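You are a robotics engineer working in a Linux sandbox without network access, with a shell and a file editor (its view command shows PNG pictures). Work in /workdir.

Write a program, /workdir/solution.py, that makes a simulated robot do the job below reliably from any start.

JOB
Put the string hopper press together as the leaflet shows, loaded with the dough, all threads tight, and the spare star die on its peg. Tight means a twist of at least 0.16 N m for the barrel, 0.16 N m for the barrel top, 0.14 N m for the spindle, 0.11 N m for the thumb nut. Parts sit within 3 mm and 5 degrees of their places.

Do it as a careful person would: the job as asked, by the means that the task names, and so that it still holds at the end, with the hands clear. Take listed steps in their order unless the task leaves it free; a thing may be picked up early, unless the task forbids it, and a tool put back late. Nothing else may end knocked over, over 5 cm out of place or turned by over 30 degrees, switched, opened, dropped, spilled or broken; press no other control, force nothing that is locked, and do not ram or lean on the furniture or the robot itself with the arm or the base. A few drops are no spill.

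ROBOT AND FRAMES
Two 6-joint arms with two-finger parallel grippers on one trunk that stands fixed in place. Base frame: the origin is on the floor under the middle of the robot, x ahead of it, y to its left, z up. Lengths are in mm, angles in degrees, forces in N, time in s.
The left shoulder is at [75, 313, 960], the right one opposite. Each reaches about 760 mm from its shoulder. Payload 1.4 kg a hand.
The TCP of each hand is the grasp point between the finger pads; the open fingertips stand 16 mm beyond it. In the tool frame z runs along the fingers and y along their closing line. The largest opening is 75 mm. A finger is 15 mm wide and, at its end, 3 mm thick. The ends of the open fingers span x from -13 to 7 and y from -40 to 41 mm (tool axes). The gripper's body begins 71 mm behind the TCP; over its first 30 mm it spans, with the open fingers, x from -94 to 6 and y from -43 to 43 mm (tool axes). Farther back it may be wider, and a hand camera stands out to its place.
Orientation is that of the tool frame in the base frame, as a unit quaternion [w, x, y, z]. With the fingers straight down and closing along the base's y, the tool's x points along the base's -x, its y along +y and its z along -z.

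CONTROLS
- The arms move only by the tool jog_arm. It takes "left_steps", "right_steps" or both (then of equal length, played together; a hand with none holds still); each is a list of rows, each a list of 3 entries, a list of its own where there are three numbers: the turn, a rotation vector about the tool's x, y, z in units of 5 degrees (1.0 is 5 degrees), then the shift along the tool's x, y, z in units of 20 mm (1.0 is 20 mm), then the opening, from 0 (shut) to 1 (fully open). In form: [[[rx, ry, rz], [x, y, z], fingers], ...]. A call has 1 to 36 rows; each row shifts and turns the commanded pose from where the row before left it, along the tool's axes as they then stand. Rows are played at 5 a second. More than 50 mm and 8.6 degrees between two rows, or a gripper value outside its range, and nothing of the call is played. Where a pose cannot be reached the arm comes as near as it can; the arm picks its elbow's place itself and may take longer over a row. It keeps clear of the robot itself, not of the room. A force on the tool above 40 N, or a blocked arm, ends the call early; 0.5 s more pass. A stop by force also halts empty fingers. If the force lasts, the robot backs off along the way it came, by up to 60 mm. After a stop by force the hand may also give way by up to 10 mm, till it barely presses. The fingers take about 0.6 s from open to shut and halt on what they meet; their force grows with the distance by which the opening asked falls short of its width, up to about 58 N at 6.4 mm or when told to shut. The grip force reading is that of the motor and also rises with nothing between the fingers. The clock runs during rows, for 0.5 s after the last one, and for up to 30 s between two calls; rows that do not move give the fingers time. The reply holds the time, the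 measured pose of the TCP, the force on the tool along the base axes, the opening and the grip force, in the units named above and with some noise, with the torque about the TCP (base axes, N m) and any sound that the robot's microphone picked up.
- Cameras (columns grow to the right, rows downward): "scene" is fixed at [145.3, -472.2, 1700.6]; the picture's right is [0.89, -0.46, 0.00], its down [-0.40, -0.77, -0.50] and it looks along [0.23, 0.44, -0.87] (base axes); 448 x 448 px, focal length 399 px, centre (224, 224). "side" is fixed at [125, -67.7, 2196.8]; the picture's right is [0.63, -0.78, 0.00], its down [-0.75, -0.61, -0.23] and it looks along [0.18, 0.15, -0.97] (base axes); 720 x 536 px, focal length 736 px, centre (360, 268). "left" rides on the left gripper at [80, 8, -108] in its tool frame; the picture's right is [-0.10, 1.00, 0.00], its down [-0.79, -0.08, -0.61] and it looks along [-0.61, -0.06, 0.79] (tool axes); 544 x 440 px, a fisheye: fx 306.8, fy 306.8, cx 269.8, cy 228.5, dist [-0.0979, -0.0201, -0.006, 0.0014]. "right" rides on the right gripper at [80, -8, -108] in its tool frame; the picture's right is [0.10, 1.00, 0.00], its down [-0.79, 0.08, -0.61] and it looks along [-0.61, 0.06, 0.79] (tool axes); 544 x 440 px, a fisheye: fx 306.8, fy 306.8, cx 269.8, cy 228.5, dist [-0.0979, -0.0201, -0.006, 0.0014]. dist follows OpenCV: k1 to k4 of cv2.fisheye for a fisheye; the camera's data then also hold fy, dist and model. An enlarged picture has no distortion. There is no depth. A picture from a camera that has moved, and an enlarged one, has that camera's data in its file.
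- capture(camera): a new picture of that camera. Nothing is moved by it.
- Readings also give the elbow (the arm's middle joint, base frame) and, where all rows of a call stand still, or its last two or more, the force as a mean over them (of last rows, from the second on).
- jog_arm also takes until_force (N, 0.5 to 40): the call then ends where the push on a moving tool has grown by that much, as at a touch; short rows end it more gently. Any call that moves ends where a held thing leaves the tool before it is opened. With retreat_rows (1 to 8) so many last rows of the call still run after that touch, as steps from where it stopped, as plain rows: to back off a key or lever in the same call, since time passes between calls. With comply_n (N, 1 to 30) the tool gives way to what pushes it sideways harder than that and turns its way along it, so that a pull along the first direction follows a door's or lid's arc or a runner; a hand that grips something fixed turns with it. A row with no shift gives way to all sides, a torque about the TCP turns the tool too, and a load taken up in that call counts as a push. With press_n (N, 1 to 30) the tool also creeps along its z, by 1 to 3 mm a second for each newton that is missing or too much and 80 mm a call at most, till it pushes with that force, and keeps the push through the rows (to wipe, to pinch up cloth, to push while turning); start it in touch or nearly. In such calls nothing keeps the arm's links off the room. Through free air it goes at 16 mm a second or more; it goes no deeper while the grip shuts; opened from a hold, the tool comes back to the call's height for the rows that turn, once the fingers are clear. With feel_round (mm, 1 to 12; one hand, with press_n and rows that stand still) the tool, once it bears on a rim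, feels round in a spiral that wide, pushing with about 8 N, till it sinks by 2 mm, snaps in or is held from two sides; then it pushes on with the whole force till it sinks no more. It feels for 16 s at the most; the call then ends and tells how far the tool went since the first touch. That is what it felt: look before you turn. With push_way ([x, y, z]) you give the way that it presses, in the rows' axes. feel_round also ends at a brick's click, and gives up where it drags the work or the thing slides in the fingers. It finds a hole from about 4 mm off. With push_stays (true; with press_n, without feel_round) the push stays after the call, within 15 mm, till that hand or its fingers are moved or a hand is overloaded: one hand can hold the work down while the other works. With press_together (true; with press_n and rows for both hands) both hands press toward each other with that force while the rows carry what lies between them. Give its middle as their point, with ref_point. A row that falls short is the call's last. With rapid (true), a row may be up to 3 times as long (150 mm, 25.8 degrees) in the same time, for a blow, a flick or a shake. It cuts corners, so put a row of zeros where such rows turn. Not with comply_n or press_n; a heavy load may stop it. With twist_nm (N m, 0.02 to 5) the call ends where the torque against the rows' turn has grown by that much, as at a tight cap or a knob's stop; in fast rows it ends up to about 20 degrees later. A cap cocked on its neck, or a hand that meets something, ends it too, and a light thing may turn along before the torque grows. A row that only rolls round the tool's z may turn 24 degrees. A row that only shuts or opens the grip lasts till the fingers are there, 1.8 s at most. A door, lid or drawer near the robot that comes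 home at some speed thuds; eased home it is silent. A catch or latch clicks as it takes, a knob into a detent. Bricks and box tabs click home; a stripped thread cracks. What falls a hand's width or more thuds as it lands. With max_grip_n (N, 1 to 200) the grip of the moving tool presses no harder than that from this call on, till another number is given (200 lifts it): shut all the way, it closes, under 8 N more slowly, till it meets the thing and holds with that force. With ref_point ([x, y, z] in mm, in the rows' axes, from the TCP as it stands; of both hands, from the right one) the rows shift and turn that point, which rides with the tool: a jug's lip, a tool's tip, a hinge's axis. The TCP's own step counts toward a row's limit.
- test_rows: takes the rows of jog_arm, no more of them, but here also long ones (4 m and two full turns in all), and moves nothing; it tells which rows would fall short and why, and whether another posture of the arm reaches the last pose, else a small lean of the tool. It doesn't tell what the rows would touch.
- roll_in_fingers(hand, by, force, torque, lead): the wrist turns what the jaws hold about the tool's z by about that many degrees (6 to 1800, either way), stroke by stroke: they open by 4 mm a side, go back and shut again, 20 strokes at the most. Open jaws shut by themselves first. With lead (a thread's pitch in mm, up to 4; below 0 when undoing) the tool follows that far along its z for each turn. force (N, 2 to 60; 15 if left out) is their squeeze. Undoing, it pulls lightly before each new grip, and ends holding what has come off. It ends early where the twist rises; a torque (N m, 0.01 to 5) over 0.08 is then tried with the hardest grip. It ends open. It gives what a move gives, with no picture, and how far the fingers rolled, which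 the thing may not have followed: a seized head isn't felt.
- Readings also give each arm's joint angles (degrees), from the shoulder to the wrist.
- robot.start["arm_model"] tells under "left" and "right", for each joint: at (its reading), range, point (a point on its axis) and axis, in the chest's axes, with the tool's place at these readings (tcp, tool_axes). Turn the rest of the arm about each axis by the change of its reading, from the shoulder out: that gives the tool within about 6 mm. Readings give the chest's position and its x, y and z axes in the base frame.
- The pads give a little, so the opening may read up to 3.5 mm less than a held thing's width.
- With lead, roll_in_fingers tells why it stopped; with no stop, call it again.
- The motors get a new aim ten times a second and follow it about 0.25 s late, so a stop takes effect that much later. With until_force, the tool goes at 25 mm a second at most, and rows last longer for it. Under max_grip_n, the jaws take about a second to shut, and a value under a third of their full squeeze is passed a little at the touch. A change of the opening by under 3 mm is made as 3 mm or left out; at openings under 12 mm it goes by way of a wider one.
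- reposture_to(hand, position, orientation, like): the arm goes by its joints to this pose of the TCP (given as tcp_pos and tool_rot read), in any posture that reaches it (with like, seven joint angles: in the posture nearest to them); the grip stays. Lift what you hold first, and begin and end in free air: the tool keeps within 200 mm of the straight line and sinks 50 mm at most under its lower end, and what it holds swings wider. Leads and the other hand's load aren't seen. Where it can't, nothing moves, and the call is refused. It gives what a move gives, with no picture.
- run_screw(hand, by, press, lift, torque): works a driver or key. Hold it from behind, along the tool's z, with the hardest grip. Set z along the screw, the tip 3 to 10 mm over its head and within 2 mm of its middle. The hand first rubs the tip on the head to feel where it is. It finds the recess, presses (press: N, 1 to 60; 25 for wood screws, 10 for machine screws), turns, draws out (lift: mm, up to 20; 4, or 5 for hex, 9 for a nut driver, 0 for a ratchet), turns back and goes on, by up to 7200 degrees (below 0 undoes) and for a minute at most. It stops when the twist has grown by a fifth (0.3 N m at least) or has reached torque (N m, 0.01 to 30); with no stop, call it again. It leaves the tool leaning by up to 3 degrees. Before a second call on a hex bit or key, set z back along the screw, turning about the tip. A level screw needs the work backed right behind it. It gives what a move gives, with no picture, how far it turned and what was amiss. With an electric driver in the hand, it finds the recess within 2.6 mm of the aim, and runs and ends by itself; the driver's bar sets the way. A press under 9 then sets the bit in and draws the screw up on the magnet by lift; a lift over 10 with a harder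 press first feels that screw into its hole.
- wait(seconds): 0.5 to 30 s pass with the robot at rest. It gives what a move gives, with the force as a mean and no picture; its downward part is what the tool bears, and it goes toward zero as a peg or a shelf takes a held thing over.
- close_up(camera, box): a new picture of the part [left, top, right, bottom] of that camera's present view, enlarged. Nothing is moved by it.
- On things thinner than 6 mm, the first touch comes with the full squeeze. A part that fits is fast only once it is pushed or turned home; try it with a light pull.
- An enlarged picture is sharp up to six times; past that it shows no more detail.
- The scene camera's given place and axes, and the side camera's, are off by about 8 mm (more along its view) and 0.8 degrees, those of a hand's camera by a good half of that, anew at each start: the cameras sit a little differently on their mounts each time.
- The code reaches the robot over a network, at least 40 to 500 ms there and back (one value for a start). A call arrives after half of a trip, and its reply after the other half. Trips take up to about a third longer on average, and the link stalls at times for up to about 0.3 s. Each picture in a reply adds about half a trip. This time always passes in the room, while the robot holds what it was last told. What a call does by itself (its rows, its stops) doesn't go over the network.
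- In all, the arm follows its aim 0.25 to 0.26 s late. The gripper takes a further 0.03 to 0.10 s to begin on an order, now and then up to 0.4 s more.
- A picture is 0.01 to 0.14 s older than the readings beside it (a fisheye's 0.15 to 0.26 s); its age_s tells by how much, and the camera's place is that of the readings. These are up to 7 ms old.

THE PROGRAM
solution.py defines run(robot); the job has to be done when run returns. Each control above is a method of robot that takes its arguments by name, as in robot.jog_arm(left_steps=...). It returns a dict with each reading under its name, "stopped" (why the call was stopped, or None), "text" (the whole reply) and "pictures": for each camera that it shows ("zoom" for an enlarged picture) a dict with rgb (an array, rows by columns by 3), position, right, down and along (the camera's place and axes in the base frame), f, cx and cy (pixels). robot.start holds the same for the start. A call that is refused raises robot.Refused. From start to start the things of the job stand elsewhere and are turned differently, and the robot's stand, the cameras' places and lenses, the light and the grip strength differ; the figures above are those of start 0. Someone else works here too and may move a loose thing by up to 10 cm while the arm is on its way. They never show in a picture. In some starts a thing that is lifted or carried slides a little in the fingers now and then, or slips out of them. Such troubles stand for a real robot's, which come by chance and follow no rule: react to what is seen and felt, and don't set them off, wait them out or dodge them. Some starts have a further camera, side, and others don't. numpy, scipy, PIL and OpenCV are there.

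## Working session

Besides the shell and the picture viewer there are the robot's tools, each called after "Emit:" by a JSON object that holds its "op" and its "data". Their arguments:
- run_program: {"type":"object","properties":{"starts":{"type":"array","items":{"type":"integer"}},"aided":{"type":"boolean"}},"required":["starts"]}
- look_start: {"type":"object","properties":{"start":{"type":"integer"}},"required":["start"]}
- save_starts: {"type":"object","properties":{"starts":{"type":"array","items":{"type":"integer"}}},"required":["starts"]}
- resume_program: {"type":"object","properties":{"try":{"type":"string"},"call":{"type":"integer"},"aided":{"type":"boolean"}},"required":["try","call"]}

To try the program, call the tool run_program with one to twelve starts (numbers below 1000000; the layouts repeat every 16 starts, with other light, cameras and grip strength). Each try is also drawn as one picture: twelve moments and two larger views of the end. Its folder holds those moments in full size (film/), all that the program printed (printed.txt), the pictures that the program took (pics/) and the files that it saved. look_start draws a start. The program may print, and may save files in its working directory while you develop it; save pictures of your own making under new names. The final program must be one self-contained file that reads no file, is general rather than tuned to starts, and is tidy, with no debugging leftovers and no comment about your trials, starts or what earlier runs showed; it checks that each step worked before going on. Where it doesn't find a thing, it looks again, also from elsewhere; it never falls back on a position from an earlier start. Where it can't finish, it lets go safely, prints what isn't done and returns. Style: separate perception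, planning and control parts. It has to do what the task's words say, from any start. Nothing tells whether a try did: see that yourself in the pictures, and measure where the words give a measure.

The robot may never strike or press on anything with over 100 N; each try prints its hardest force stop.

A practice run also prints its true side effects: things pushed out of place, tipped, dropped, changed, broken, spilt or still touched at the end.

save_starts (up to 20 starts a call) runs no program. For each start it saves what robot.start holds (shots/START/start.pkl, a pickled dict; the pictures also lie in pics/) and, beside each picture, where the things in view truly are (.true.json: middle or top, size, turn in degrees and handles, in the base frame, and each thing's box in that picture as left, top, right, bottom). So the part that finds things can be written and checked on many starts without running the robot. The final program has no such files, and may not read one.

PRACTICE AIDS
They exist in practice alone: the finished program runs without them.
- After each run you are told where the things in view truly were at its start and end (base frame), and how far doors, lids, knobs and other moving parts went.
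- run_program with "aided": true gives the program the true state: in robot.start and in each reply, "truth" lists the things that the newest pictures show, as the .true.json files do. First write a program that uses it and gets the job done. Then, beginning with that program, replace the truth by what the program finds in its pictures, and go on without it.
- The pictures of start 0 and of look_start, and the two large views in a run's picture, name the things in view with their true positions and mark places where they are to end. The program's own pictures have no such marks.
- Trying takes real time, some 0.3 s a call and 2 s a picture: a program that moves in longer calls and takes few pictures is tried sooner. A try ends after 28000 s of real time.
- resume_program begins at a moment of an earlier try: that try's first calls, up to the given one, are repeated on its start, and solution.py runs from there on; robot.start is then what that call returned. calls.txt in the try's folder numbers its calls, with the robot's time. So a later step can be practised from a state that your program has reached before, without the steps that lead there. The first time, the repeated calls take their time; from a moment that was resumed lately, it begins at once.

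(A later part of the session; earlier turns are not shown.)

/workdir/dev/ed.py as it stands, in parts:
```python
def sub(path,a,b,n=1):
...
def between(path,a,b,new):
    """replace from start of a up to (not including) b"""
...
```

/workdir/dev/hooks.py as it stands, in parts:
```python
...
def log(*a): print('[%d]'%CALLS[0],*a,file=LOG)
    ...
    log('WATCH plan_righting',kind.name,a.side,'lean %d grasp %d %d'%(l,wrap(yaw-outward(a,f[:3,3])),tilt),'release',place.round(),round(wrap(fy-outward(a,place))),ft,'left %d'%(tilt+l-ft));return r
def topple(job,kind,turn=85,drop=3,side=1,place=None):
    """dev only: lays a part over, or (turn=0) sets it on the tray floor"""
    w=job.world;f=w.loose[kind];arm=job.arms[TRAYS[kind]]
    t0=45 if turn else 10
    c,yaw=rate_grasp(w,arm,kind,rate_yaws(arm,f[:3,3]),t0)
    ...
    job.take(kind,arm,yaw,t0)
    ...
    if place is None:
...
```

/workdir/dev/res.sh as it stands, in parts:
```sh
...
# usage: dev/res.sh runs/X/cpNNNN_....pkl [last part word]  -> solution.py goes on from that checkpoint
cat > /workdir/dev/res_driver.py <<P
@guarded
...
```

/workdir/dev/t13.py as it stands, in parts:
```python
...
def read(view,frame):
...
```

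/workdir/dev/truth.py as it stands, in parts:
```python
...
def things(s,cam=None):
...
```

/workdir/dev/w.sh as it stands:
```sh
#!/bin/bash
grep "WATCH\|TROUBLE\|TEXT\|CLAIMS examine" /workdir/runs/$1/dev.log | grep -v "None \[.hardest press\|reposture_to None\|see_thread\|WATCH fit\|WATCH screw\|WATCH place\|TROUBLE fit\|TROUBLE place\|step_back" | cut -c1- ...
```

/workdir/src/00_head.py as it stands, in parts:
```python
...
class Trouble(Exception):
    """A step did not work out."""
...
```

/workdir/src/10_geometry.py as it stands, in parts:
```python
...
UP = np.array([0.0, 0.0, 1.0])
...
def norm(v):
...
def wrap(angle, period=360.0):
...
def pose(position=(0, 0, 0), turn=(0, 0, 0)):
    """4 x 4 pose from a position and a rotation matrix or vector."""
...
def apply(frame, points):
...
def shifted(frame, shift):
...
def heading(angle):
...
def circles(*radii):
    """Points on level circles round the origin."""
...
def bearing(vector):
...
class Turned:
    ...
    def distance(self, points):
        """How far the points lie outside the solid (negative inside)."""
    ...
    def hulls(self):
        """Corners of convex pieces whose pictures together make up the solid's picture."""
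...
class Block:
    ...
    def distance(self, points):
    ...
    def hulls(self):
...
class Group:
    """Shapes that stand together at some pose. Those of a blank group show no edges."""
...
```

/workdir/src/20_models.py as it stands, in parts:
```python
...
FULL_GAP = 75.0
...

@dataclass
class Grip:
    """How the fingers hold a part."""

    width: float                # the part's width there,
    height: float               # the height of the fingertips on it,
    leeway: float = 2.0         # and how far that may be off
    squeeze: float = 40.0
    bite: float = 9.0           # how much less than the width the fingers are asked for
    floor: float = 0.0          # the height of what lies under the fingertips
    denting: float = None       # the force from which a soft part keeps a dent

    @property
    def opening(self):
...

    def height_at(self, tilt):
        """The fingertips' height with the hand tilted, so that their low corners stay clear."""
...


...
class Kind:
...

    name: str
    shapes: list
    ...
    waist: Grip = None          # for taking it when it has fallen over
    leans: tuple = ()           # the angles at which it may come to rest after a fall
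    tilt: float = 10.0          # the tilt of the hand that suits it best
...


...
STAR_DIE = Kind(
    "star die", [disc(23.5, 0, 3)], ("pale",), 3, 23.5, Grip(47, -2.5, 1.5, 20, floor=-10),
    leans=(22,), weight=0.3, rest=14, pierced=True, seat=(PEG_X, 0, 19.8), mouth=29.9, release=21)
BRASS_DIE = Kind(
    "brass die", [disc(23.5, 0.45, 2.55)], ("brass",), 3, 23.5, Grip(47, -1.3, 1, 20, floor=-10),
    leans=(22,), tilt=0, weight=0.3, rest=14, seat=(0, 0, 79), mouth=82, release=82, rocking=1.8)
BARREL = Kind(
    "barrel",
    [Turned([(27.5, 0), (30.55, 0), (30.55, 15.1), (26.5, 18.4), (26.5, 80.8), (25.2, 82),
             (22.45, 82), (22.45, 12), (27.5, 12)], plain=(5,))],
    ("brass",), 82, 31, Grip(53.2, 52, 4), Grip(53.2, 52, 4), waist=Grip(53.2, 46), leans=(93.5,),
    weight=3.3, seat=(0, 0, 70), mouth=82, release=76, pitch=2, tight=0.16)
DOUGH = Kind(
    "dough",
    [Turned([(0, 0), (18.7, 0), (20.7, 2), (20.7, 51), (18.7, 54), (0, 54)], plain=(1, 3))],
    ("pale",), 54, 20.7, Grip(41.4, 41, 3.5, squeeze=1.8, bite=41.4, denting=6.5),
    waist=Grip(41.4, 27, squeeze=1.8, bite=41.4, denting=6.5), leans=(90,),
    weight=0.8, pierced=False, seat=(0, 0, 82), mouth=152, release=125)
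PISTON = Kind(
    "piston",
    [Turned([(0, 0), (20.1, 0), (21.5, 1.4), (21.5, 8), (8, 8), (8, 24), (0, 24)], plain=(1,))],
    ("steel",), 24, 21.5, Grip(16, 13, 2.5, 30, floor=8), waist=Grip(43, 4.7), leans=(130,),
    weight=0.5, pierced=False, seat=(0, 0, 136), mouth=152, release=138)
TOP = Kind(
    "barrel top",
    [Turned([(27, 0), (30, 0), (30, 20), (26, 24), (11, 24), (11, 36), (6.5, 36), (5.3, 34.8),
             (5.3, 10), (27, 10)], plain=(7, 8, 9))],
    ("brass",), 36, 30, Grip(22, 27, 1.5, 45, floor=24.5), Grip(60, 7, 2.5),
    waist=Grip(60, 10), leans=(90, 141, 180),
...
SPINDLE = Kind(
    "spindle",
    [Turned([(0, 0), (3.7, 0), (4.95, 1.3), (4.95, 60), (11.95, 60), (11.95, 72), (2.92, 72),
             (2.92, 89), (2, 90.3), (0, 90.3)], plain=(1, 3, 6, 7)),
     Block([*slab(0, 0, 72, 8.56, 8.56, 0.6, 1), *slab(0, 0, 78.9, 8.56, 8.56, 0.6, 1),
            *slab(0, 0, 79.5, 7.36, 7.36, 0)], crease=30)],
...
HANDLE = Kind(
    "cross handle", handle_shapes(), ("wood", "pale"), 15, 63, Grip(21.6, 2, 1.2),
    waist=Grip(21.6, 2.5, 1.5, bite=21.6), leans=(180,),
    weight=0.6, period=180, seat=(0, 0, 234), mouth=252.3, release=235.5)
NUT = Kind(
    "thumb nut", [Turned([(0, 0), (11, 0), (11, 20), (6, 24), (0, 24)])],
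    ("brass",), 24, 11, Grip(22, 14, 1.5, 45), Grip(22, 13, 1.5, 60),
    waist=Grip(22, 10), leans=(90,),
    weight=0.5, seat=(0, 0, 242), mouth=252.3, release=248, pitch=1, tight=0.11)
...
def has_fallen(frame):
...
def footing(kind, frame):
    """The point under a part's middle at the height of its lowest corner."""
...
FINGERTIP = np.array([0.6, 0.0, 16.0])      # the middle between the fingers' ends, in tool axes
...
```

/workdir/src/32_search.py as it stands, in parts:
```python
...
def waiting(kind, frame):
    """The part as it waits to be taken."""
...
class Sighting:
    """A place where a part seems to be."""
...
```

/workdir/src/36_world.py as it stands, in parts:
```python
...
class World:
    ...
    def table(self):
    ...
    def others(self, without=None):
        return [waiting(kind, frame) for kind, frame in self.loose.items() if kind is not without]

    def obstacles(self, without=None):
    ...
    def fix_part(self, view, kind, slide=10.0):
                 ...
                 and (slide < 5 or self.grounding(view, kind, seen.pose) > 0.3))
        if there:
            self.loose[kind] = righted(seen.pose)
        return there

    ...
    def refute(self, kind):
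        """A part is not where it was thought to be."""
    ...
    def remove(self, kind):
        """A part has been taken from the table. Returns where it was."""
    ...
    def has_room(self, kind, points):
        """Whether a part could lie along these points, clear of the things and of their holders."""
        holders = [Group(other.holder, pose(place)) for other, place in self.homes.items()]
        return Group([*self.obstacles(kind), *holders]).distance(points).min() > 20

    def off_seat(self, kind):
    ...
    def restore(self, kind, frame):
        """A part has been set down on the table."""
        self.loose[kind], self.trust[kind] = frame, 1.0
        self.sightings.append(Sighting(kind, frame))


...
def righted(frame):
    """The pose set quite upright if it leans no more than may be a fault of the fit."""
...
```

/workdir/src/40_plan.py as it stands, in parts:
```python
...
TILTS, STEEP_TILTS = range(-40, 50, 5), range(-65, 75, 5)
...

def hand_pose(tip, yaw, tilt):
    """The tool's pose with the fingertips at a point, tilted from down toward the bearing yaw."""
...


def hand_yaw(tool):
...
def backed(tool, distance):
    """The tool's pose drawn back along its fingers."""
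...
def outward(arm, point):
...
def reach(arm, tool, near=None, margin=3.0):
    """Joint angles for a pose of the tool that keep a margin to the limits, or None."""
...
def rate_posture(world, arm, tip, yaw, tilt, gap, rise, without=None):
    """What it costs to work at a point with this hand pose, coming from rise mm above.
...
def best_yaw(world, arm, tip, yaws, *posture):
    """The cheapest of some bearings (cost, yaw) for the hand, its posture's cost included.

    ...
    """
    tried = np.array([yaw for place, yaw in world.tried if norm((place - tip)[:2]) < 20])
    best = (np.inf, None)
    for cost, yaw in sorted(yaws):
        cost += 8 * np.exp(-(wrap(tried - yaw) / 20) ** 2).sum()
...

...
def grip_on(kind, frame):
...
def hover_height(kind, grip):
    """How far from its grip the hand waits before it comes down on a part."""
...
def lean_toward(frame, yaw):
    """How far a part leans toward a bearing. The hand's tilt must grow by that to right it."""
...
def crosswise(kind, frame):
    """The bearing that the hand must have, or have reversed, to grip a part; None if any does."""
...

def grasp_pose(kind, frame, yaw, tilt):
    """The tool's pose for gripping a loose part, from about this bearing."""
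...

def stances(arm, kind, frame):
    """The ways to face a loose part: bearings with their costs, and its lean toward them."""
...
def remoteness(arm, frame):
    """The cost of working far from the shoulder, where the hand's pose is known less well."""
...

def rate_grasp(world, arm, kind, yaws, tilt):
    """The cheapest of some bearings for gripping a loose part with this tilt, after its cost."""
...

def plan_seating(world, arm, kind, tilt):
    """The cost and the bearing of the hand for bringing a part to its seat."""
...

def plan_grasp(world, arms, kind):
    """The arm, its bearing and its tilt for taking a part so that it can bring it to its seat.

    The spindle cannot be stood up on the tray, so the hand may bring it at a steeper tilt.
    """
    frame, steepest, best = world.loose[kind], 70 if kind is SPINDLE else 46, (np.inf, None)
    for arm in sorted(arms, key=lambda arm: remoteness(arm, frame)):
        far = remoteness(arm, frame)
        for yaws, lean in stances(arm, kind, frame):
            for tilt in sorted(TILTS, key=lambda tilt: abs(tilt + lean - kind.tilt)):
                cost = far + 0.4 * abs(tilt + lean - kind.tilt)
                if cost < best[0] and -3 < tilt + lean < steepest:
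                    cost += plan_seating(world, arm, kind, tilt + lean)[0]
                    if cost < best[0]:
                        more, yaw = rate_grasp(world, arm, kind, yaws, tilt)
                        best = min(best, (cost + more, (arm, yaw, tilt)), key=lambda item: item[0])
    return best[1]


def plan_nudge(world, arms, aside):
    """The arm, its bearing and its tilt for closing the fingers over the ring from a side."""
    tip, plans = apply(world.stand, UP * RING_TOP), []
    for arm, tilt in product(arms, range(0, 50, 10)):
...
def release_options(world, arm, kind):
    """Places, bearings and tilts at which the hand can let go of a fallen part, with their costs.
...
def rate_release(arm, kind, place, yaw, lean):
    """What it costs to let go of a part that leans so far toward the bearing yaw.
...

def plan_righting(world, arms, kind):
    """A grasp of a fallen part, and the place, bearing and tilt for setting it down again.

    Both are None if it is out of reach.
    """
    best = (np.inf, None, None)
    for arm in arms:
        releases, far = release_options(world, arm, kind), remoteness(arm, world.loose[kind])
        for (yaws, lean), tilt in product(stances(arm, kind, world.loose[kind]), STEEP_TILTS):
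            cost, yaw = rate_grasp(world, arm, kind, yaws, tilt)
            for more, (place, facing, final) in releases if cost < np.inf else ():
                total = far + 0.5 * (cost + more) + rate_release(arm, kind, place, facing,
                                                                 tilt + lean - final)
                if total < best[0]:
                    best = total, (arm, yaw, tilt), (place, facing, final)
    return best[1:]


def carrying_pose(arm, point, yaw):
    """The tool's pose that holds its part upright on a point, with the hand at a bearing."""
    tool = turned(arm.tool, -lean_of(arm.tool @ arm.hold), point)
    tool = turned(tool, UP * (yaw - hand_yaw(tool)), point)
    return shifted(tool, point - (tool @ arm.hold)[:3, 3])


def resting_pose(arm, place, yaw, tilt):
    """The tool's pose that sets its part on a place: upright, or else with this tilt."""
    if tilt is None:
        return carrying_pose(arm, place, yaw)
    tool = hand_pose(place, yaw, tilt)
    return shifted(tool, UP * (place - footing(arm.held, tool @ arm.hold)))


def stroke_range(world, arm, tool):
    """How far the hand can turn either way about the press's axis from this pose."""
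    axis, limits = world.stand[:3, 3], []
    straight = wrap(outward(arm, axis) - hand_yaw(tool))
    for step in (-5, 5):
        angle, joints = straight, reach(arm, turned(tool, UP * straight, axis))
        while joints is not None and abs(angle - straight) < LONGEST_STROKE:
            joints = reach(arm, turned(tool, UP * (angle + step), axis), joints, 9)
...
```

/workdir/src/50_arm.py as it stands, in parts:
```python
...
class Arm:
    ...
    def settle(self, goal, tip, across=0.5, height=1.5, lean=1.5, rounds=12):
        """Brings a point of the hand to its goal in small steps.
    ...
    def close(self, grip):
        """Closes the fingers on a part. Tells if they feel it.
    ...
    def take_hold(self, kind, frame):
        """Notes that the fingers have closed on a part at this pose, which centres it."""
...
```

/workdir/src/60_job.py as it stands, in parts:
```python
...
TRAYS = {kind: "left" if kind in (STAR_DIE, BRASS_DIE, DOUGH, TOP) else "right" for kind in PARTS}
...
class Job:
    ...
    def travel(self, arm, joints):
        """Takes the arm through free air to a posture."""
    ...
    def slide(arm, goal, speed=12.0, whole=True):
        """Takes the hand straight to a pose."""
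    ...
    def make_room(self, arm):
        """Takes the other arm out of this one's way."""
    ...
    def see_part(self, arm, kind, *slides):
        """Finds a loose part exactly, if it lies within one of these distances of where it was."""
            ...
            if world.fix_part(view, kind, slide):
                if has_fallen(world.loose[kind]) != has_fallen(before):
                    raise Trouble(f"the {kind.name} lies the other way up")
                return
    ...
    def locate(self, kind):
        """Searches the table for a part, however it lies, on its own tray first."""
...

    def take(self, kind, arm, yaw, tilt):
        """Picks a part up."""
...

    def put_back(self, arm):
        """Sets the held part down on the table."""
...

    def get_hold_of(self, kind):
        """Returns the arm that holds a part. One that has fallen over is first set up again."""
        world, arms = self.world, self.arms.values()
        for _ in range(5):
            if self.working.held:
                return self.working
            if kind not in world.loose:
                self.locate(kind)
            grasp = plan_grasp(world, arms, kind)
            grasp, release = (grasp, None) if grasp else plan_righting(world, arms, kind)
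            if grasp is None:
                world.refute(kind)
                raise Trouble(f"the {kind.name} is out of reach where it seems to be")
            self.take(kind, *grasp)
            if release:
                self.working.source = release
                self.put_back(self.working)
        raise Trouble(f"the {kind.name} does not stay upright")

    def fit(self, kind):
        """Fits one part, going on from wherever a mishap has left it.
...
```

View /tmp/m.jpg

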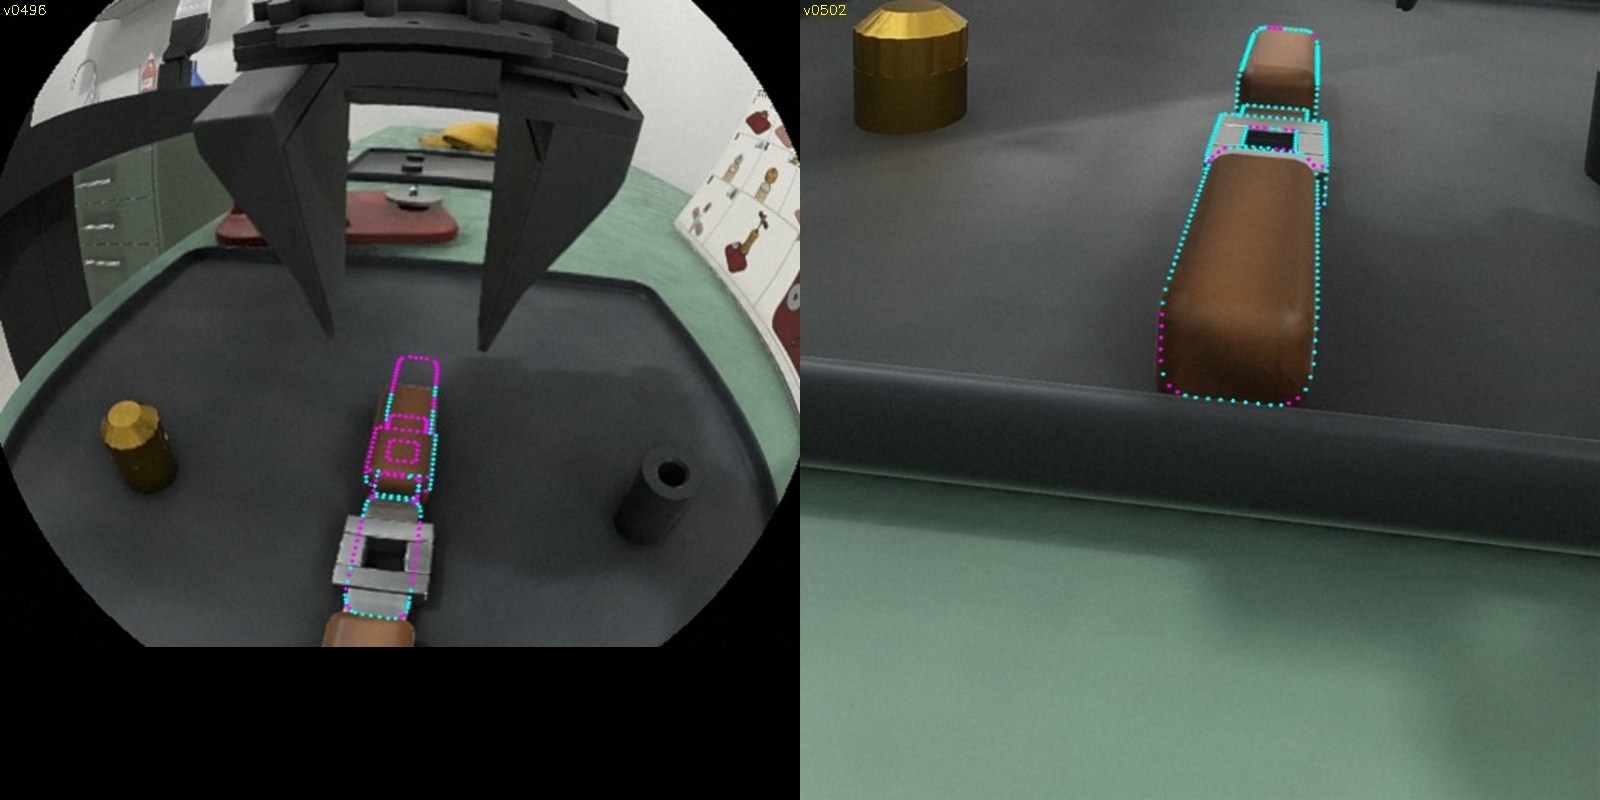

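```bash
cd /workdir; cp -r src dev/old/src_0130; python3 - <<'E'
import sys;sys.path.insert(0,'/workdir/dev')
from ed import *
M='src/20_models.py'
sub(M,'''    denting: float = None       # the force from which a soft part keeps a dent
''','''    denting: float = None       # the force from which a soft part keeps a dent
    along: float = 0.0          # how far along the part's x it is gripped
''')
sub(M,'''    leans: tuple = ()           # the angles''','''    ends: tuple = ()            # for moving it if there is no room at its usual grip
    leans: tuple = ()           # the angles''')
sub(M,'''    waist=Grip(21.6, 2.5, 1.5, bite=21.6), leans=(180,),
''','''    waist=Grip(21.6, 2.5, 1.5, bite=21.6), ends=[Grip(17.8, 4, along=x) for x in (-41, 41)],
    leans=(180,),
''')
sub(M,'''    leans=(180,),
    weight=0.6, period=180, seat''','''    leans=(180,), weight=0.6, period=180, seat''')

W='src/36_world.py'
sub(W,'''        return [waiting(kind, frame) for kind, frame in self.loose.items() if kind is not without]
''','''        """The loose parts, and the holders from which parts have been taken."""
        parts = [waiting(kind, frame) for kind, frame in self.loose.items() if kind is not without]
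        return parts + [Group(kind.holder, pose(place))
                        for kind, place in self.homes.items() if kind.holder]
''')
sub(W,'''        if there:
            self.loose[kind] = righted(seen.pose)
''','''        if there:
            self.restore(kind, righted(seen.pose))
''')
sub(W,'''        """Whether a part could lie along these points, clear of the things and of their holders."""
        holders = [Group(other.holder, pose(place)) for other, place in self.homes.items()]
        return Group([*self.obstacles(kind), *holders]).distance(points).min() > 20
''','''        """Whether a part could lie along these points, clear of the other things."""
        return Group(self.obstacles(kind)).distance(points).min() > 20

    def tried_at(self, point):
        """The bearings at which a hand has already tried the present part near a point."""
        return np.array([yaw for place, yaw in self.tried if norm((place - point)[:2]) < 20])
''')
sub(W,'''        """A part has been set down on the table."""
        self.loose[kind], self.trust[kind] = frame, 1.0
        self.sightings.append(Sighting(kind, frame))
''','''        """A loose part is surely at this pose: it has been set down or seen from close by."""
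        self.loose[kind], self.trust[kind] = frame, 1.0
        self.sightings = [other for other in self.sightings if other.kind is not kind]
        self.sightings.append(Sighting(kind, frame))
''')

P='src/40_plan.py'
sub(P,'''    tried = np.array([yaw for place, yaw in world.tried if norm((place - tip)[:2]) < 20])
    best = (np.inf, None)
''','''    tried, best = world.tried_at(tip), (np.inf, None)
''')
between(P,'def grasp_pose(','def stances(','''def grasp_pose(kind, frame, grip, yaw, tilt):
    """The tool's pose for gripping a loose part, from about this bearing."""
    across = crosswise(kind, frame)
    yaw = yaw if across is None else yaw + wrap(across - yaw, 180)
    if has_fallen(frame):
        return backed(hand_pose(apply(frame, (grip.along, 0, grip.height)), yaw, tilt), -7)
    height = grip.height_at(tilt + lean_toward(frame, yaw))
    return hand_pose(apply(frame, (grip.along, 0, height)), yaw, tilt)


''')
between(P,'def rate_grasp(','def plan_seating(','''def rate_grasp(world, arm, kind, grip, yaws, tilt):
    """The cheapest of some bearings for gripping a loose part with this tilt, after its cost."""
    tip = apply(grasp_pose(kind, world.loose[kind], grip, yaws[0][1], tilt), FINGERTIP)
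    return best_yaw(world, arm, tip, yaws, tilt, grip.opening, hover_height(kind, grip), kind)


''')
between(P,'def plan_grasp(','def plan_nudge(','''def plan_grasp(world, arms, kind):
    """A grasp in which a loose part can be brought straight to its seat, or None.

    The spindle cannot be stood up on the tray, so the hand may bring it at a steeper tilt.
    """
    frame, steepest, best = world.loose[kind], 70 if kind is SPINDLE else 46, (np.inf, None)
    grip = grip_on(kind, frame)
    for arm in sorted(arms, key=lambda arm: remoteness(arm, frame)):
        far = remoteness(arm, frame)
        for yaws, lean in stances(arm, kind, frame):
            for tilt in sorted(TILTS, key=lambda tilt: abs(tilt + lean - kind.tilt)):
                cost = far + 0.4 * abs(tilt + lean - kind.tilt)
                if cost < best[0] and -3 < tilt + lean < steepest:
                    cost += plan_seating(world, arm, kind, tilt + lean)[0]
                    if cost < best[0]:
                        more, yaw = rate_grasp(world, arm, kind, grip, yaws, tilt)
                        if cost + more < best[0]:
                            best = cost + more, Grasp(arm, grip, yaw, tilt)
    return best[1]


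''')
between(P,'def plan_righting(','def carrying_pose(','''def plan_righting(world, arms, kind):
    """A grasp in which a fallen part can be set down better than it lies, or None."""
    frame, best = world.loose[kind], (np.inf, None)
    grip = grip_on(kind, frame)
    for arm in arms:
        releases, far = release_options(world, arm, kind), remoteness(arm, frame)
        for (yaws, lean), tilt in product(stances(arm, kind, frame), STEEP_TILTS):
            cost, yaw = rate_grasp(world, arm, kind, grip, yaws, tilt)
            for more, (place, facing, final) in releases if cost < np.inf else ():
                total = far + 0.5 * (cost + more) + rate_release(arm, kind, place, facing,
                                                                 tilt + lean - final)
                if total < best[0]:
                    best = total, Grasp(arm, grip, yaw, tilt, (place, facing, final))
    return best[1]


def plan_clearing(world, arms, kind):
    """A grasp in which a part can be moved by one of its ends to its tray's middle, or None."""
    frame, best = world.loose[kind], (np.inf, None)
    homes = [place for place in world.homes.values() if norm(place - frame[:3, 3]) < 250]
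    places = np.mean(homes, 0) + circles(0.1, 35)[::3] if homes and kind.ends else ()
    places = [place for place in places if norm(place - frame[:3, 3]) > 30]
    for arm, grip, tilt in product(arms, kind.ends, range(10, 50, 10)):
        for yaws, _ in stances(arm, kind, frame):
            cost, yaw = rate_grasp(world, arm, kind, grip, yaws, tilt)
            for place in places if cost < best[0] else ():
                half = kind.radius * heading(yaw)
                total = cost + remoteness(arm, frame) + 0.4 * tilt + rate_posture(
                    world, arm, place + UP * grip.height, yaw, tilt, FULL_GAP, 35, kind)
                if total < best[0] and world.has_room(kind, np.linspace(-half, half, 9) + place):
                    release = place, yaw, tilt if has_fallen(frame) else None
                    best = total, Grasp(arm, grip, yaw, tilt, release)
    return best[1]


def plan_taking(world, arms, kind):
    """A grasp of a loose part, or None. One that has twice failed where it lies is moved first."""
    planners = [plan_grasp, plan_righting, plan_clearing]
    if len(world.tried_at(world.loose[kind][:3, 3])) % 3 == 2:
        planners.insert(0, planners.pop())
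    return next(filter(None, (planner(world, arms, kind) for planner in planners)), None)


''')
sub(P,'''def hand_pose(tip''','''@dataclass
class Grasp:
    """How a hand is to take a loose part."""

    arm: "Arm"
    grip: Grip
    yaw: float
    tilt: float
    release: tuple = None       # the place, bearing and tilt, if the part is to be set down again


def hand_pose(tip''')

J='src/60_job.py'
sub(J,'''                if has_fallen(world.loose[kind]) != has_fallen(before):
''','''                if norm((world.loose[kind] - before)[:2, 3]) > 25:
                    raise Trouble(f"the {kind.name} is not where it was")
                if has_fallen(world.loose[kind]) != has_fallen(before):
''')
between(J,'    def take(self','    def put_back(','''    def take(self, kind, grasp):
        """Picks a part up."""
        world, arm, grip = self.world, grasp.arm, grasp.grip
        hover = hover_height(kind, grip)
        world.tried.append((world.loose[kind][:3, 3], grasp.yaw))

        def goal(above=0.0):
            tool = grasp_pose(kind, world.loose[kind], grip, grasp.yaw, grasp.tilt)
            return shifted(tool, UP * above)

        self.make_room(arm)
        arm.asked_gap = grip.opening
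        self.travel(arm, reach(arm, goal(hover)))
        self.see_part(arm, kind, 10, 40)
        arm.settle(goal(hover), FINGERTIP, across=3, height=8, lean=3)
        self.slide(arm, goal(1.0))
        for _ in range(3):
            arm.settle(goal(), FINGERTIP, across=1.3, height=grip.leeway, rounds=8)
            self.see_part(arm, kind, 3)
            miss = arm.miss(goal(), FINGERTIP)
            if miss[2] < -12:
                raise Trouble(f"the fingers do not get down beside the {kind.name}")
            if norm(miss[:2]) < 2.0 and abs(miss[2]) < grip.leeway + 0.5:
                break
        if not arm.close(grip):
            raise Trouble(f"the fingers did not close on the {kind.name}")
        frame = world.remove(kind)
        arm.take_hold(kind, frame)
        arm.source = grasp.release or (footing(kind, frame), hand_yaw(arm.tool),
                                       grasp.tilt if has_fallen(frame) else None)
        self.slide(arm, shifted(arm.tool, UP * (35 if kind.holder else 18)), whole=False)

''')
between(J,'    def get_hold_of(','    def fit(','''    def get_hold_of(self, kind):
        """Returns the arm that holds a part. One that lies badly is first set down anew."""
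        world = self.world
        for _ in range(5):
            if self.working.held:
                return self.working
            if kind not in world.loose:
                self.locate(kind)
            grasp = plan_taking(world, self.arms.values(), kind)
            if grasp is None:
                world.refute(kind)
                raise Trouble(f"the {kind.name} is out of reach where it seems to be")
            self.take(kind, grasp)
            if grasp.release:
                self.put_back(grasp.arm)
        raise Trouble(f"the {kind.name} does not stay upright")

''')
E
grep -n "def circles" -A5 src/*.py; grep -n "^class Group" -A45 src/10_geometry.py; python3 dev/lint.py; awk 'length>100' src/*.py; grep -n "righting\|rate_grasp\|job.take" dev/hooks.py | cut -c1-120
```

```text
src/10_geometry.py:95:def circles(*radii):
src/10_geometry.py-96-    """Points on level circles round the origin."""
src/10_geometry.py-97-    return np.array([r * heading(angle) for r in radii for angle in range(0, 360, 10)])
src/10_geometry.py-98-
src/10_geometry.py-99-
src/10_geometry.py-100-def bearing(vector):
252:class Group:
253-    """Shapes that stand together at some pose. Those of a blank group show no edges."""
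254-
255-    def __init__(self, shapes, frame=None, blank=False):
256-        self.shapes, self.blank = shapes, blank
257-        self.pose = np.eye(4) if frame is None else frame.copy()
258-
259-    @property
260-    def position(self):
261-        return self.pose[:3, 3]
262-
263-    def edges(self, eye, step):
264-        eye = apply(inverse(self.pose), eye)
265-        parts = [(np.zeros((0, 3)),) * 2]
266-        parts += [shape.edges(eye, step) for shape in self.shapes if not self.blank]
267-        points, tangents = map(np.vstack, zip(*parts))
268-        return apply(self.pose, points), tangents @ self.pose[:3, :3].T
269-
270-    def hides(self, points, eye):
271-        back = inverse(self.pose)
272-        points, eye = apply(back, points), apply(back, eye)
273-        hidden = np.zeros(len(points), bool)
274-        for shape in self.shapes:
275-            if not hidden.all():
276-                hidden[~hidden] = shape.hides(points[~hidden], eye)
277-        return hidden
278-
279-    def distance(self, points):
280-        points = apply(inverse(self.pose), points)
281-        return np.min([np.full(len(points), np.inf),
282-                       *(shape.distance(points) for shape in self.shapes)], 0)
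283-
284-    def hulls(self):
285-        return [apply(self.pose, hull) for shape in self.shapes for hull in shape.hulls()]
286-
287-
288-def disc(radius, low, high):
289-    return Turned([(0, low), (radius, low), (radius, high), (0, high)])
290-
291-
292-def rod(a, b, radius):
293-    a, b = np.array(a, float), np.array(b, float)
294-    z = unit(b - a)
295-    x = unit(np.cross(z, [0.3, 1.0, 0.1]))
296-    profile = [(0, 0), (radius, 0), (radius, norm(b - a)), (0, norm(b - a))]
297-    return Turned(profile, pose(a, np.c_[x, np.cross(z, x), z]), plain=(1, 2))
never used: ['run', '_']
edges ['eye']
hides ['eye']
no docstring: ['stand_shapes', 'note']
121:_pr=plan_righting
122:def plan_righting(w,arms,kind):
124:    if r[0] is None: log('WATCH plan_righting none',kind.name);return r
126:    log('WATCH plan_righting',kind.name,a.side,'lean %d grasp %d %d'%(l,wrap(yaw-outward(a,f[:3,3])),tilt),'release'
131:    c,yaw=rate_grasp(w,arm,kind,rate_yaws(arm,f[:3,3]),t0)
132:    while yaw is None: t0+=5 if not turn else -5;c,yaw=rate_grasp(w,arm,kind,rate_yaws(arm,f[:3,3]),t0)
133:    job.take(kind,arm,yaw,t0)
```

```bash
cd /workdir; python3 - <<'E'
import sys;sys.path.insert(0,'/workdir/dev')
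from ed import *
P='src/40_plan.py';W='src/36_world.py';J='src/60_job.py'
sub(P,'''    homes = [place for place in world.homes.values() if norm(place - frame[:3, 3]) < 250]
    places = np.mean(homes, 0) + circles(0.1, 35)[::3] if homes and kind.ends else ()
    places = [place for place in places if norm(place - frame[:3, 3]) > 30]
''','''    homes = sorted(world.homes.values(), key=lambda place: norm(place - frame[:3, 3]))[:3]
    places = np.vstack([np.zeros(3), circles(35)[::6]]) + np.mean(homes, 0) if homes else ()
    places = [place for place in places if norm(place - frame[:3, 3]) > 30]
''')
sub(P,'''    if len(world.tried_at(world.loose[kind][:3, 3])) % 3 == 2:''','''    if len(world.tried_at(world.loose[kind][:3, 3], kind.radius)) % 3 == 2:''')
sub(W,'''    def tried_at(self, point):
        """The bearings at which a hand has already tried the present part near a point."""
        return np.array([yaw for place, yaw in self.tried if norm((place - point)[:2]) < 20])
''','''    def tried_at(self, point, radius=20.0):
        """The bearings at which a hand has already tried the present part near a point."""
        return np.array([yaw for place, yaw in self.tried if norm((place - point)[:2]) < radius])
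''')
sub(J,'''        world.tried.append((world.loose[kind][:3, 3], grasp.yaw))

        def goal''','''
        def goal''')
sub(J,'''        self.make_room(arm)
        arm.asked_gap = grip.opening
        self.travel(arm, reach(arm, goal(hover)))
''','''        world.tried.append((apply(goal(), FINGERTIP), grasp.yaw))
        self.make_room(arm)
        arm.asked_gap = grip.opening
        self.travel(arm, reach(arm, goal(hover)))
''')
H='dev/hooks.py'
between(H,'_pr=plan_righting','def topple(','''_pt=plan_taking
def plan_taking(w,arms,kind):
    g=_pt(w,arms,kind)
    if g is None: log('WATCH plan_taking none',kind.name)
    elif g.release:
        f=w.loose[kind];l=lean_toward(f,g.yaw);place,fy,ft=g.release
        log('WATCH plan_taking',kind.name,g.arm.side,'along',g.grip.along,'lean %d grasp %d %d'%(l,wrap(g.yaw-outward(g.arm,f[:3,3])),g.tilt),'release',place.round(),round(wrap(fy-outward(g.arm,place))),ft)
    return g
''')
s=open(H).read().replace('rate_grasp(w,arm,kind,rate','rate_grasp(w,arm,kind,kind.grip,rate').replace('job.take(kind,arm,yaw,t0)','job.take(kind,Grasp(arm,kind.grip,yaw,t0))');open(H,'w').write(s)
E
python3 dev/lint.py; awk 'length>100' src/*.py; dev/res.sh runs/092_start175/cp0534_fit_spindle.pkl
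```

```text
never used: ['run', '_']
edges ['eye']
hides ['eye']
no docstring: ['stand_shapes', 'note']
```

Emit:
{"op": "resume_program", "data": {"try": "092_start175", "call": 534, "aided": true}}

```text
start 175: the program ran to its end; ended at 1558 s after 239 calls; force stops 0; side effects: none; picture: runs/093_start175/film.png
truly, at the start (base frame, mm): press stand middle [529.0, 29.0, 761.0], turned 8.0 degrees; brass die middle [357.0, 268.0, 735.0], turned -89.0 degrees; star die middle [355.0, 373.0, 735.0], turned -89.0 degrees; dough roll middle [465.0, 353.0, 751.0], turned 18.0 degrees; piston middle [339.0, -168.0, 736.0], turned -86.0 degrees; cross handle middle [417.0, -212.0, 731.0], turned -86.0 degrees; barrel middle [494.0, -157.0, 765.0], turned -86.0 degrees; barrel top middle [477.0, 270.0, 742.0], turned -89.0 degrees; spindle middle [501.0, -262.0, 769.0], turned -86.0 degrees; thumb nut middle [346.0, -272.0, 736.0], turned -86.0 degrees; parts tray middle [418.0, -222.0, 733.0], turned -86.0 degrees; parts tray middle [421.0, 329.0, 727.0], turned -89.0 degrees
truly, at the end (base frame, mm): press stand middle [368.0, 0.0, 761.0], turned 4.0 degrees; brass die middle [392.0, 2.0, 800.0], turned -125.0 degrees; star die middle [303.0, -4.0, 741.0], turned 113.0 degrees; dough roll middle [391.0, 1.0, 829.0], turned -33.0 degrees; piston middle [392.0, 2.0, 868.0], turned -68.0 degrees; cross handle middle [393.0, 2.0, 961.0], turned -144.0 degrees; barrel middle [393.0, 2.0, 831.0], turned 2.0 degrees; barrel top middle [393.0, 2.0, 880.0], turned -69.0 degrees; spindle middle [393.0, 2.0, 927.0], turned 36.0 degrees; thumb nut middle [393.0, 2.0, 974.0], turned 7.0 degrees; parts tray middle [421.0, 329.0, 727.0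], turned -89.0 degrees; parts tray middle [418.0, -222.0, 733.0], turned -86.0 degrees; yellow t-shirt middle [482.0, 650.0, 742.0], its own corners (two of the hem, then the upper outer ends) [[431.0, 627.0, 723.0], [486.0, 656.0, 722.0], [515.0, 588.0, 721.0], [438.0, 765.0, 721.0]], the middle of its top edge [528.0, 685.0, 722.0], 22% lying open
Attempt 1 to fit the cross handle failed: the cross handle is not where it was.
calls 773
```

```bash
cd /workdir; dev/w.sh 093_start175 200; ls runs/093_start175/v05[3-8]*; python3 dev/mont.py /tmp/m.jpg 4 500 $(ls runs/093_start175/v05[3-8]*.jpg | head -8)
```

```text
[538] TROUBLE take cross handle the cross handle is not where it was ([477.0, -268.0, 731.0], [724.0, 739.0], -90.0, 0)
[541] WATCH plan_taking cross handle right along -41 lean 0 grasp 86 10 release [ 432. -202.  724.] 75 None
[550] WATCH take cross handle  off [  84. -270.] z 19 yaw -93 tilt 0 stand [393.   2.] 4 
[559] WATCH put_back cross handle  off [  51. -197.] z 4 yaw -93 tilt 0 stand [393.   2.] 4 
[574] WATCH take cross handle  off [  50. -197.] z 20 yaw -93 tilt 0 stand [393.   2.] 4 
[577] WATCH bring cross handle  off [1. 0.] z 264 yaw -148 tilt 1 stand [393.   2.] 4 35.50000016037499
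[596] WATCH put_in cross handle  off [0. 0.] z 232 yaw -148 tilt 2 stand [393.   2.] 4 
[599] WATCH confirm cross handle est z 234.0 off [0. 0.] z 234 yaw -148 tilt 0 stand [393.   2.] 4 
[610] WATCH take thumb nut  off [ -46. -275.] z 21 yaw -90 tilt 1 stand [393.   2.] 4 
[613] WATCH bring thumb nut  off [ 0. -4.] z 266 yaw -2 tilt 1 stand [393.   2.] 4 92.94638103150552
[627] WATCH put_in thumb nut  off [0. 0.] z 248 yaw -2 tilt 0 stand [393.   2.] 4 
[629] WATCH start_thread thumb nut  off [0. 0.] z 247 yaw -117 tilt 0 stand [393.   2.] 4 0.31888502179686484
[766] WATCH tighten thumb nut est z 242.1 off [0. 0.] z 242 yaw 3 tilt 0 stand [393.   2.] 4 True
[770] WATCH confirm thumb nut est z 242.0 off [0. 0.] z 242 yaw 3 tilt 0 stand [393.   2.] 4 
[771] WATCH put_back None  None 
[773] WATCH put_back None  None 
[773] WATCH put_back None  None 
runs/093_start175/v0537.jpg
runs/093_start175/v0538.jpg
runs/093_start175/v0544.jpg
runs/093_start175/v0548.jpg
runs/093_start175/v0562.jpg
runs/093_start175/v0566.jpg
runs/093_start175/v0569.jpg
runs/093_start175/v0572.jpg
runs/093_start175/v0577.jpg
runs/093_start175/v0579.jpg
runs/093_start175/v0583.jpg
runs/093_start175/v0585.jpg
runs/093_start175/v0588.jpg
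```

View /tmp/m.jpg

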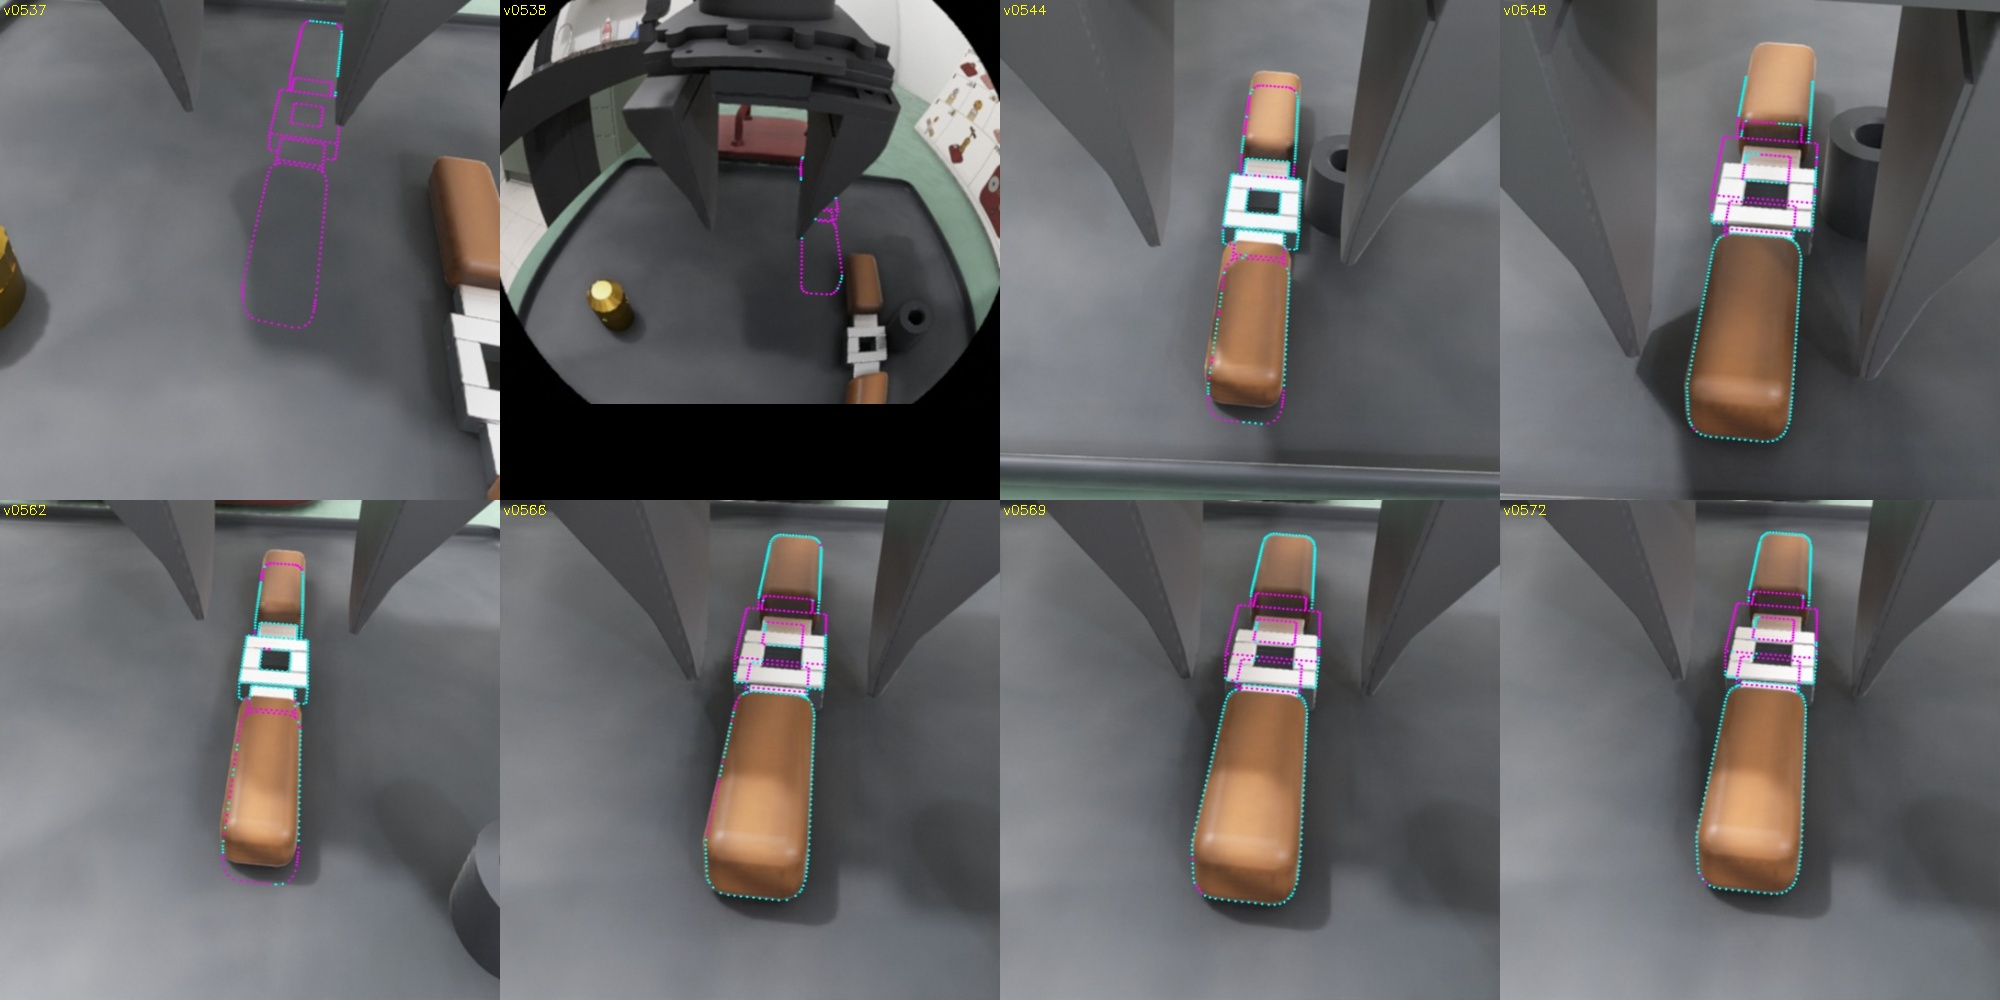

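```bash
cd /workdir; ls dev/t5*.py dev/t4*.py | tr '\n' ' '; sed -n 1,14p dev/t51.py; grep -h "TROUBLE take" runs/0[5-9]*/dev.log | sed -E 's/^\[[0-9]+\] //; s/ \(\[.*//' | sort | uniq -c | sort -rn | head -30
```

```text
dev/t4.py dev/t40.py dev/t41.py dev/t42.py dev/t43.py dev/t44.py dev/t45.py dev/t46.py dev/t47.py dev/t48.py dev/t49.py dev/t5.py dev/t50.py dev/t51.py from t50 import *
S={}
def world_of(r):
    rk=Reckoner({});rk.stand=r['stand'];w=World(rk);w.fitted={KINDS[k]:x for k,x in r['fitted'].items()};return w
if __name__=='__main__':
  for run,kind,r,v in cases():
    if v is None: continue
    tests=[(kind,'in')];i=PARTS.index(kind)
    if i+1<len(PARTS) and kind is not STAR_DIE: tests.append((PARTS[i+1],'absent'))
    for k,what in tests:
        w=world_of(r)
        if what=='absent': w.fitted[k]=upright(*k.seat,yaw_of(r['fitted'].get('spindle',np.eye(4))))
        p,ok=w.find_in_seat(v,k)
        S.setdefault((k.name,what),[]).append('Y' if ok else '-' if p is None else str(difference(p,w.stand@w.fitted[k]).round().astype(int)))
     13 TROUBLE take cross handle the fingers did not close on the cross handle
     13 TROUBLE take barrel top the barrel top is not where it was
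      8 TROUBLE take brass die the fingers did not close on the brass die
      6 TROUBLE take star die the star die is not where it was
      5 TROUBLE take spindle the spindle is not where it was
      4 TROUBLE take spindle a move was stopped: stopped in row 6 (right hand): the held thing left the tool; the commanded pose is now the measured one
      4 TROUBLE take dough the dough is not where it was
      4 TROUBLE take dough the dough is not as it was
      3 TROUBLE take thumb nut the thumb nut is not where it was
      3 TROUBLE take dough a move was stopped: stopped in row 6 (left hand): the held thing left the tool; the commanded pose is now the measured one
      3 TROUBLE take cross handle the cross handle lies the other way up
      2 TROUBLE take star die the star die is not as it was
      2 TROUBLE take spindle a move was stopped: stopped in row 7 (right hand): the held thing left the tool; the commanded pose is now the measured one
      2 TROUBLE take piston the piston is not where it was
      2 TROUBLE take brass die a move was stopped: stopped in row 6 (left hand): the held thing left the tool; the commanded pose is now the measured one
      2 TROUBLE take barrel top a move was stopped: stopped in row 6 (left hand): the held thing left the tool; the commanded pose is now the measured one
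      1 TROUBLE take star die the fingers did not close on the star die
      1 TROUBLE take piston a move was stopped: stopped in row 6 (left hand): the held thing left the tool; the commanded pose is now the measured one
      1 TROUBLE take cross handle there is no free way for the arm
      1 TROUBLE take cross handle the cross handle is not where it was
      1 TROUBLE take cross handle the cross handle is not as it was
      1 TROUBLE take barrel top the fingers did not close on the barrel top
      1 TROUBLE take barrel top the barrel top is not as it was
      1 TROUBLE take barrel top a pose is out of reach
      1 TROUBLE take barrel the barrel is not as it was
```

```bash
cd /workdir; sed -n 1,12p dev/t50.py; cat > dev/t52.py <<'E'
"""plans for parts that have been moved by up to 10 cm on their trays"""
import sys,os,glob,json,collections
os.makedirs('/tmp/t52',exist_ok=True);os.chdir('/tmp/t52')
src=''.join(open(f).read() for f in sorted(glob.glob('/workdir/src/*.py')))+open('/workdir/dev/hooks.py').read()
exec(src)
class R: start=None;Refused=KeyError
rng=np.random.default_rng(int(sys.argv[1]))
BEFORE={BARREL:'fit_die',DOUGH:'fit_barrel',PISTON:'fit_dough',TOP:'fit_piston',HANDLE:'fit_spindle',NUT:'fit_handle'}
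S=collections.defaultdict(collections.Counter)
for run in sorted(glob.glob('/workdir/runs/092_*'))[int(sys.argv[1])::2]:
    trays=None
    for kind,name in BEFORE.items():
        cp=sorted(glob.glob(run+'/cp*_%s.pkl'%name))
        if not cp: continue
        job=restore(R(),cp[-1]);w=job.world
        if kind not in w.loose: continue
        first=restore(R(),sorted(glob.glob(run+'/cp*_prepare_.pkl'))[0]).world.loose
        mid=first[HANDLE][:2,3]+(0,-10) if TRAYS[kind]=='right' else (first[STAR_DIE][:2,3]+first[BRASS_DIE][:2,3])/2+(65,8)
        f0=w.loose[kind].copy();n=0
        while n<8:
            f=shifted(f0,heading(rng.uniform(0,360))*rng.uniform(50,100))
            pts=np.vstack(Group(kind.shapes,f).hulls())
            if (np.abs(pts[:,:2]-mid)>(143,123)).any() or Group(w.obstacles(kind)).distance(np.vstack([pts,apply(f,[(x,0,5) for x in np.linspace(-1,1,21)*(kind.radius if kind is HANDLE else 0)])+0])).min()<(1 if kind is not HANDLE else 2): continue
            if kind is HANDLE and Group(w.obstacles(kind)).distance(apply(f,[(x,0,5) for x in range(-55,56,5)])).min()<12: continue
            n+=1;w.loose[kind]=f;w.tried=[];t=time.time()
            g=_pt(w,job.arms.values(),kind)
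            what='none' if g is None else 'end' if g.grip.along else 'reset' if g.release else 'ok'
            S[kind.name][what]+=1
            if what in('none','reset'): print(run[-3:],kind.name,f[:2,3].round(),what,g and (g.arm.side,round(wrap(g.yaw-outward(g.arm,f[:3,3]))),g.tilt,g.release[2]),'room %.0f'%Group(w.obstacles(kind)).distance([f[:3,3]+UP*10])[0],'%.0fs'%(time.time()-t),flush=True)
for k,c in S.items(): print(k,dict(c))
E
(timeout 560 python3 dev/t52.py 0 > /tmp/a0.txt 2>&1 & timeout 560 python3 dev/t52.py 1 > /tmp/a1.txt 2>&1; wait); cat /tmp/a0.txt /tmp/a1.txt | cut -c1-160
```

```text
from t34 import *
import re
def press_of(r,skip=()): return Group([*STAND.shapes,*[Group(KINDS[k].shapes,x) for k,x in r["fitted"].items() if k not in skip]],r["stand"])
def fill(view,kind,frame,press):
    body=Group(kind.shapes,frame)
    mask=cv2.erode(view.silhouette(body),np.ones((5,5)))
    px=np.argwhere(mask)[::23,::-1].astype(float)
    pts=view.on_level(px,apply(frame,UP*kind.height)[2])
    ok=~Group([press,*view.screens]).hides(pts,view.eye)
    return pick_pixels(view.colour(*kind.colours),px[ok]).mean() if ok.any() else np.nan
def cases():
    for d in sorted(glob.glob('/workdir/runs/08[13]_*')):
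178 cross handle [ 504. -238.] reset ('right', 82, -15, -15) room 24 17s
barrel {'ok': 48}
dough {'ok': 48}
piston {'ok': 48}
barrel top {'ok': 48}
cross handle {'ok': 40, 'end': 7, 'reset': 1}
thumb nut {'ok': 48}
179 cross handle [ 607. -141.] none None room 85 20s
179 cross handle [ 594. -204.] none None room 36 20s
179 cross handle [ 591. -202.] none None room 40 20s
barrel {'ok': 48}
dough {'ok': 48}
piston {'ok': 48}
barrel top {'ok': 48}
cross handle {'ok': 44, 'end': 1, 'none': 3}
thumb nut {'ok': 40}
```

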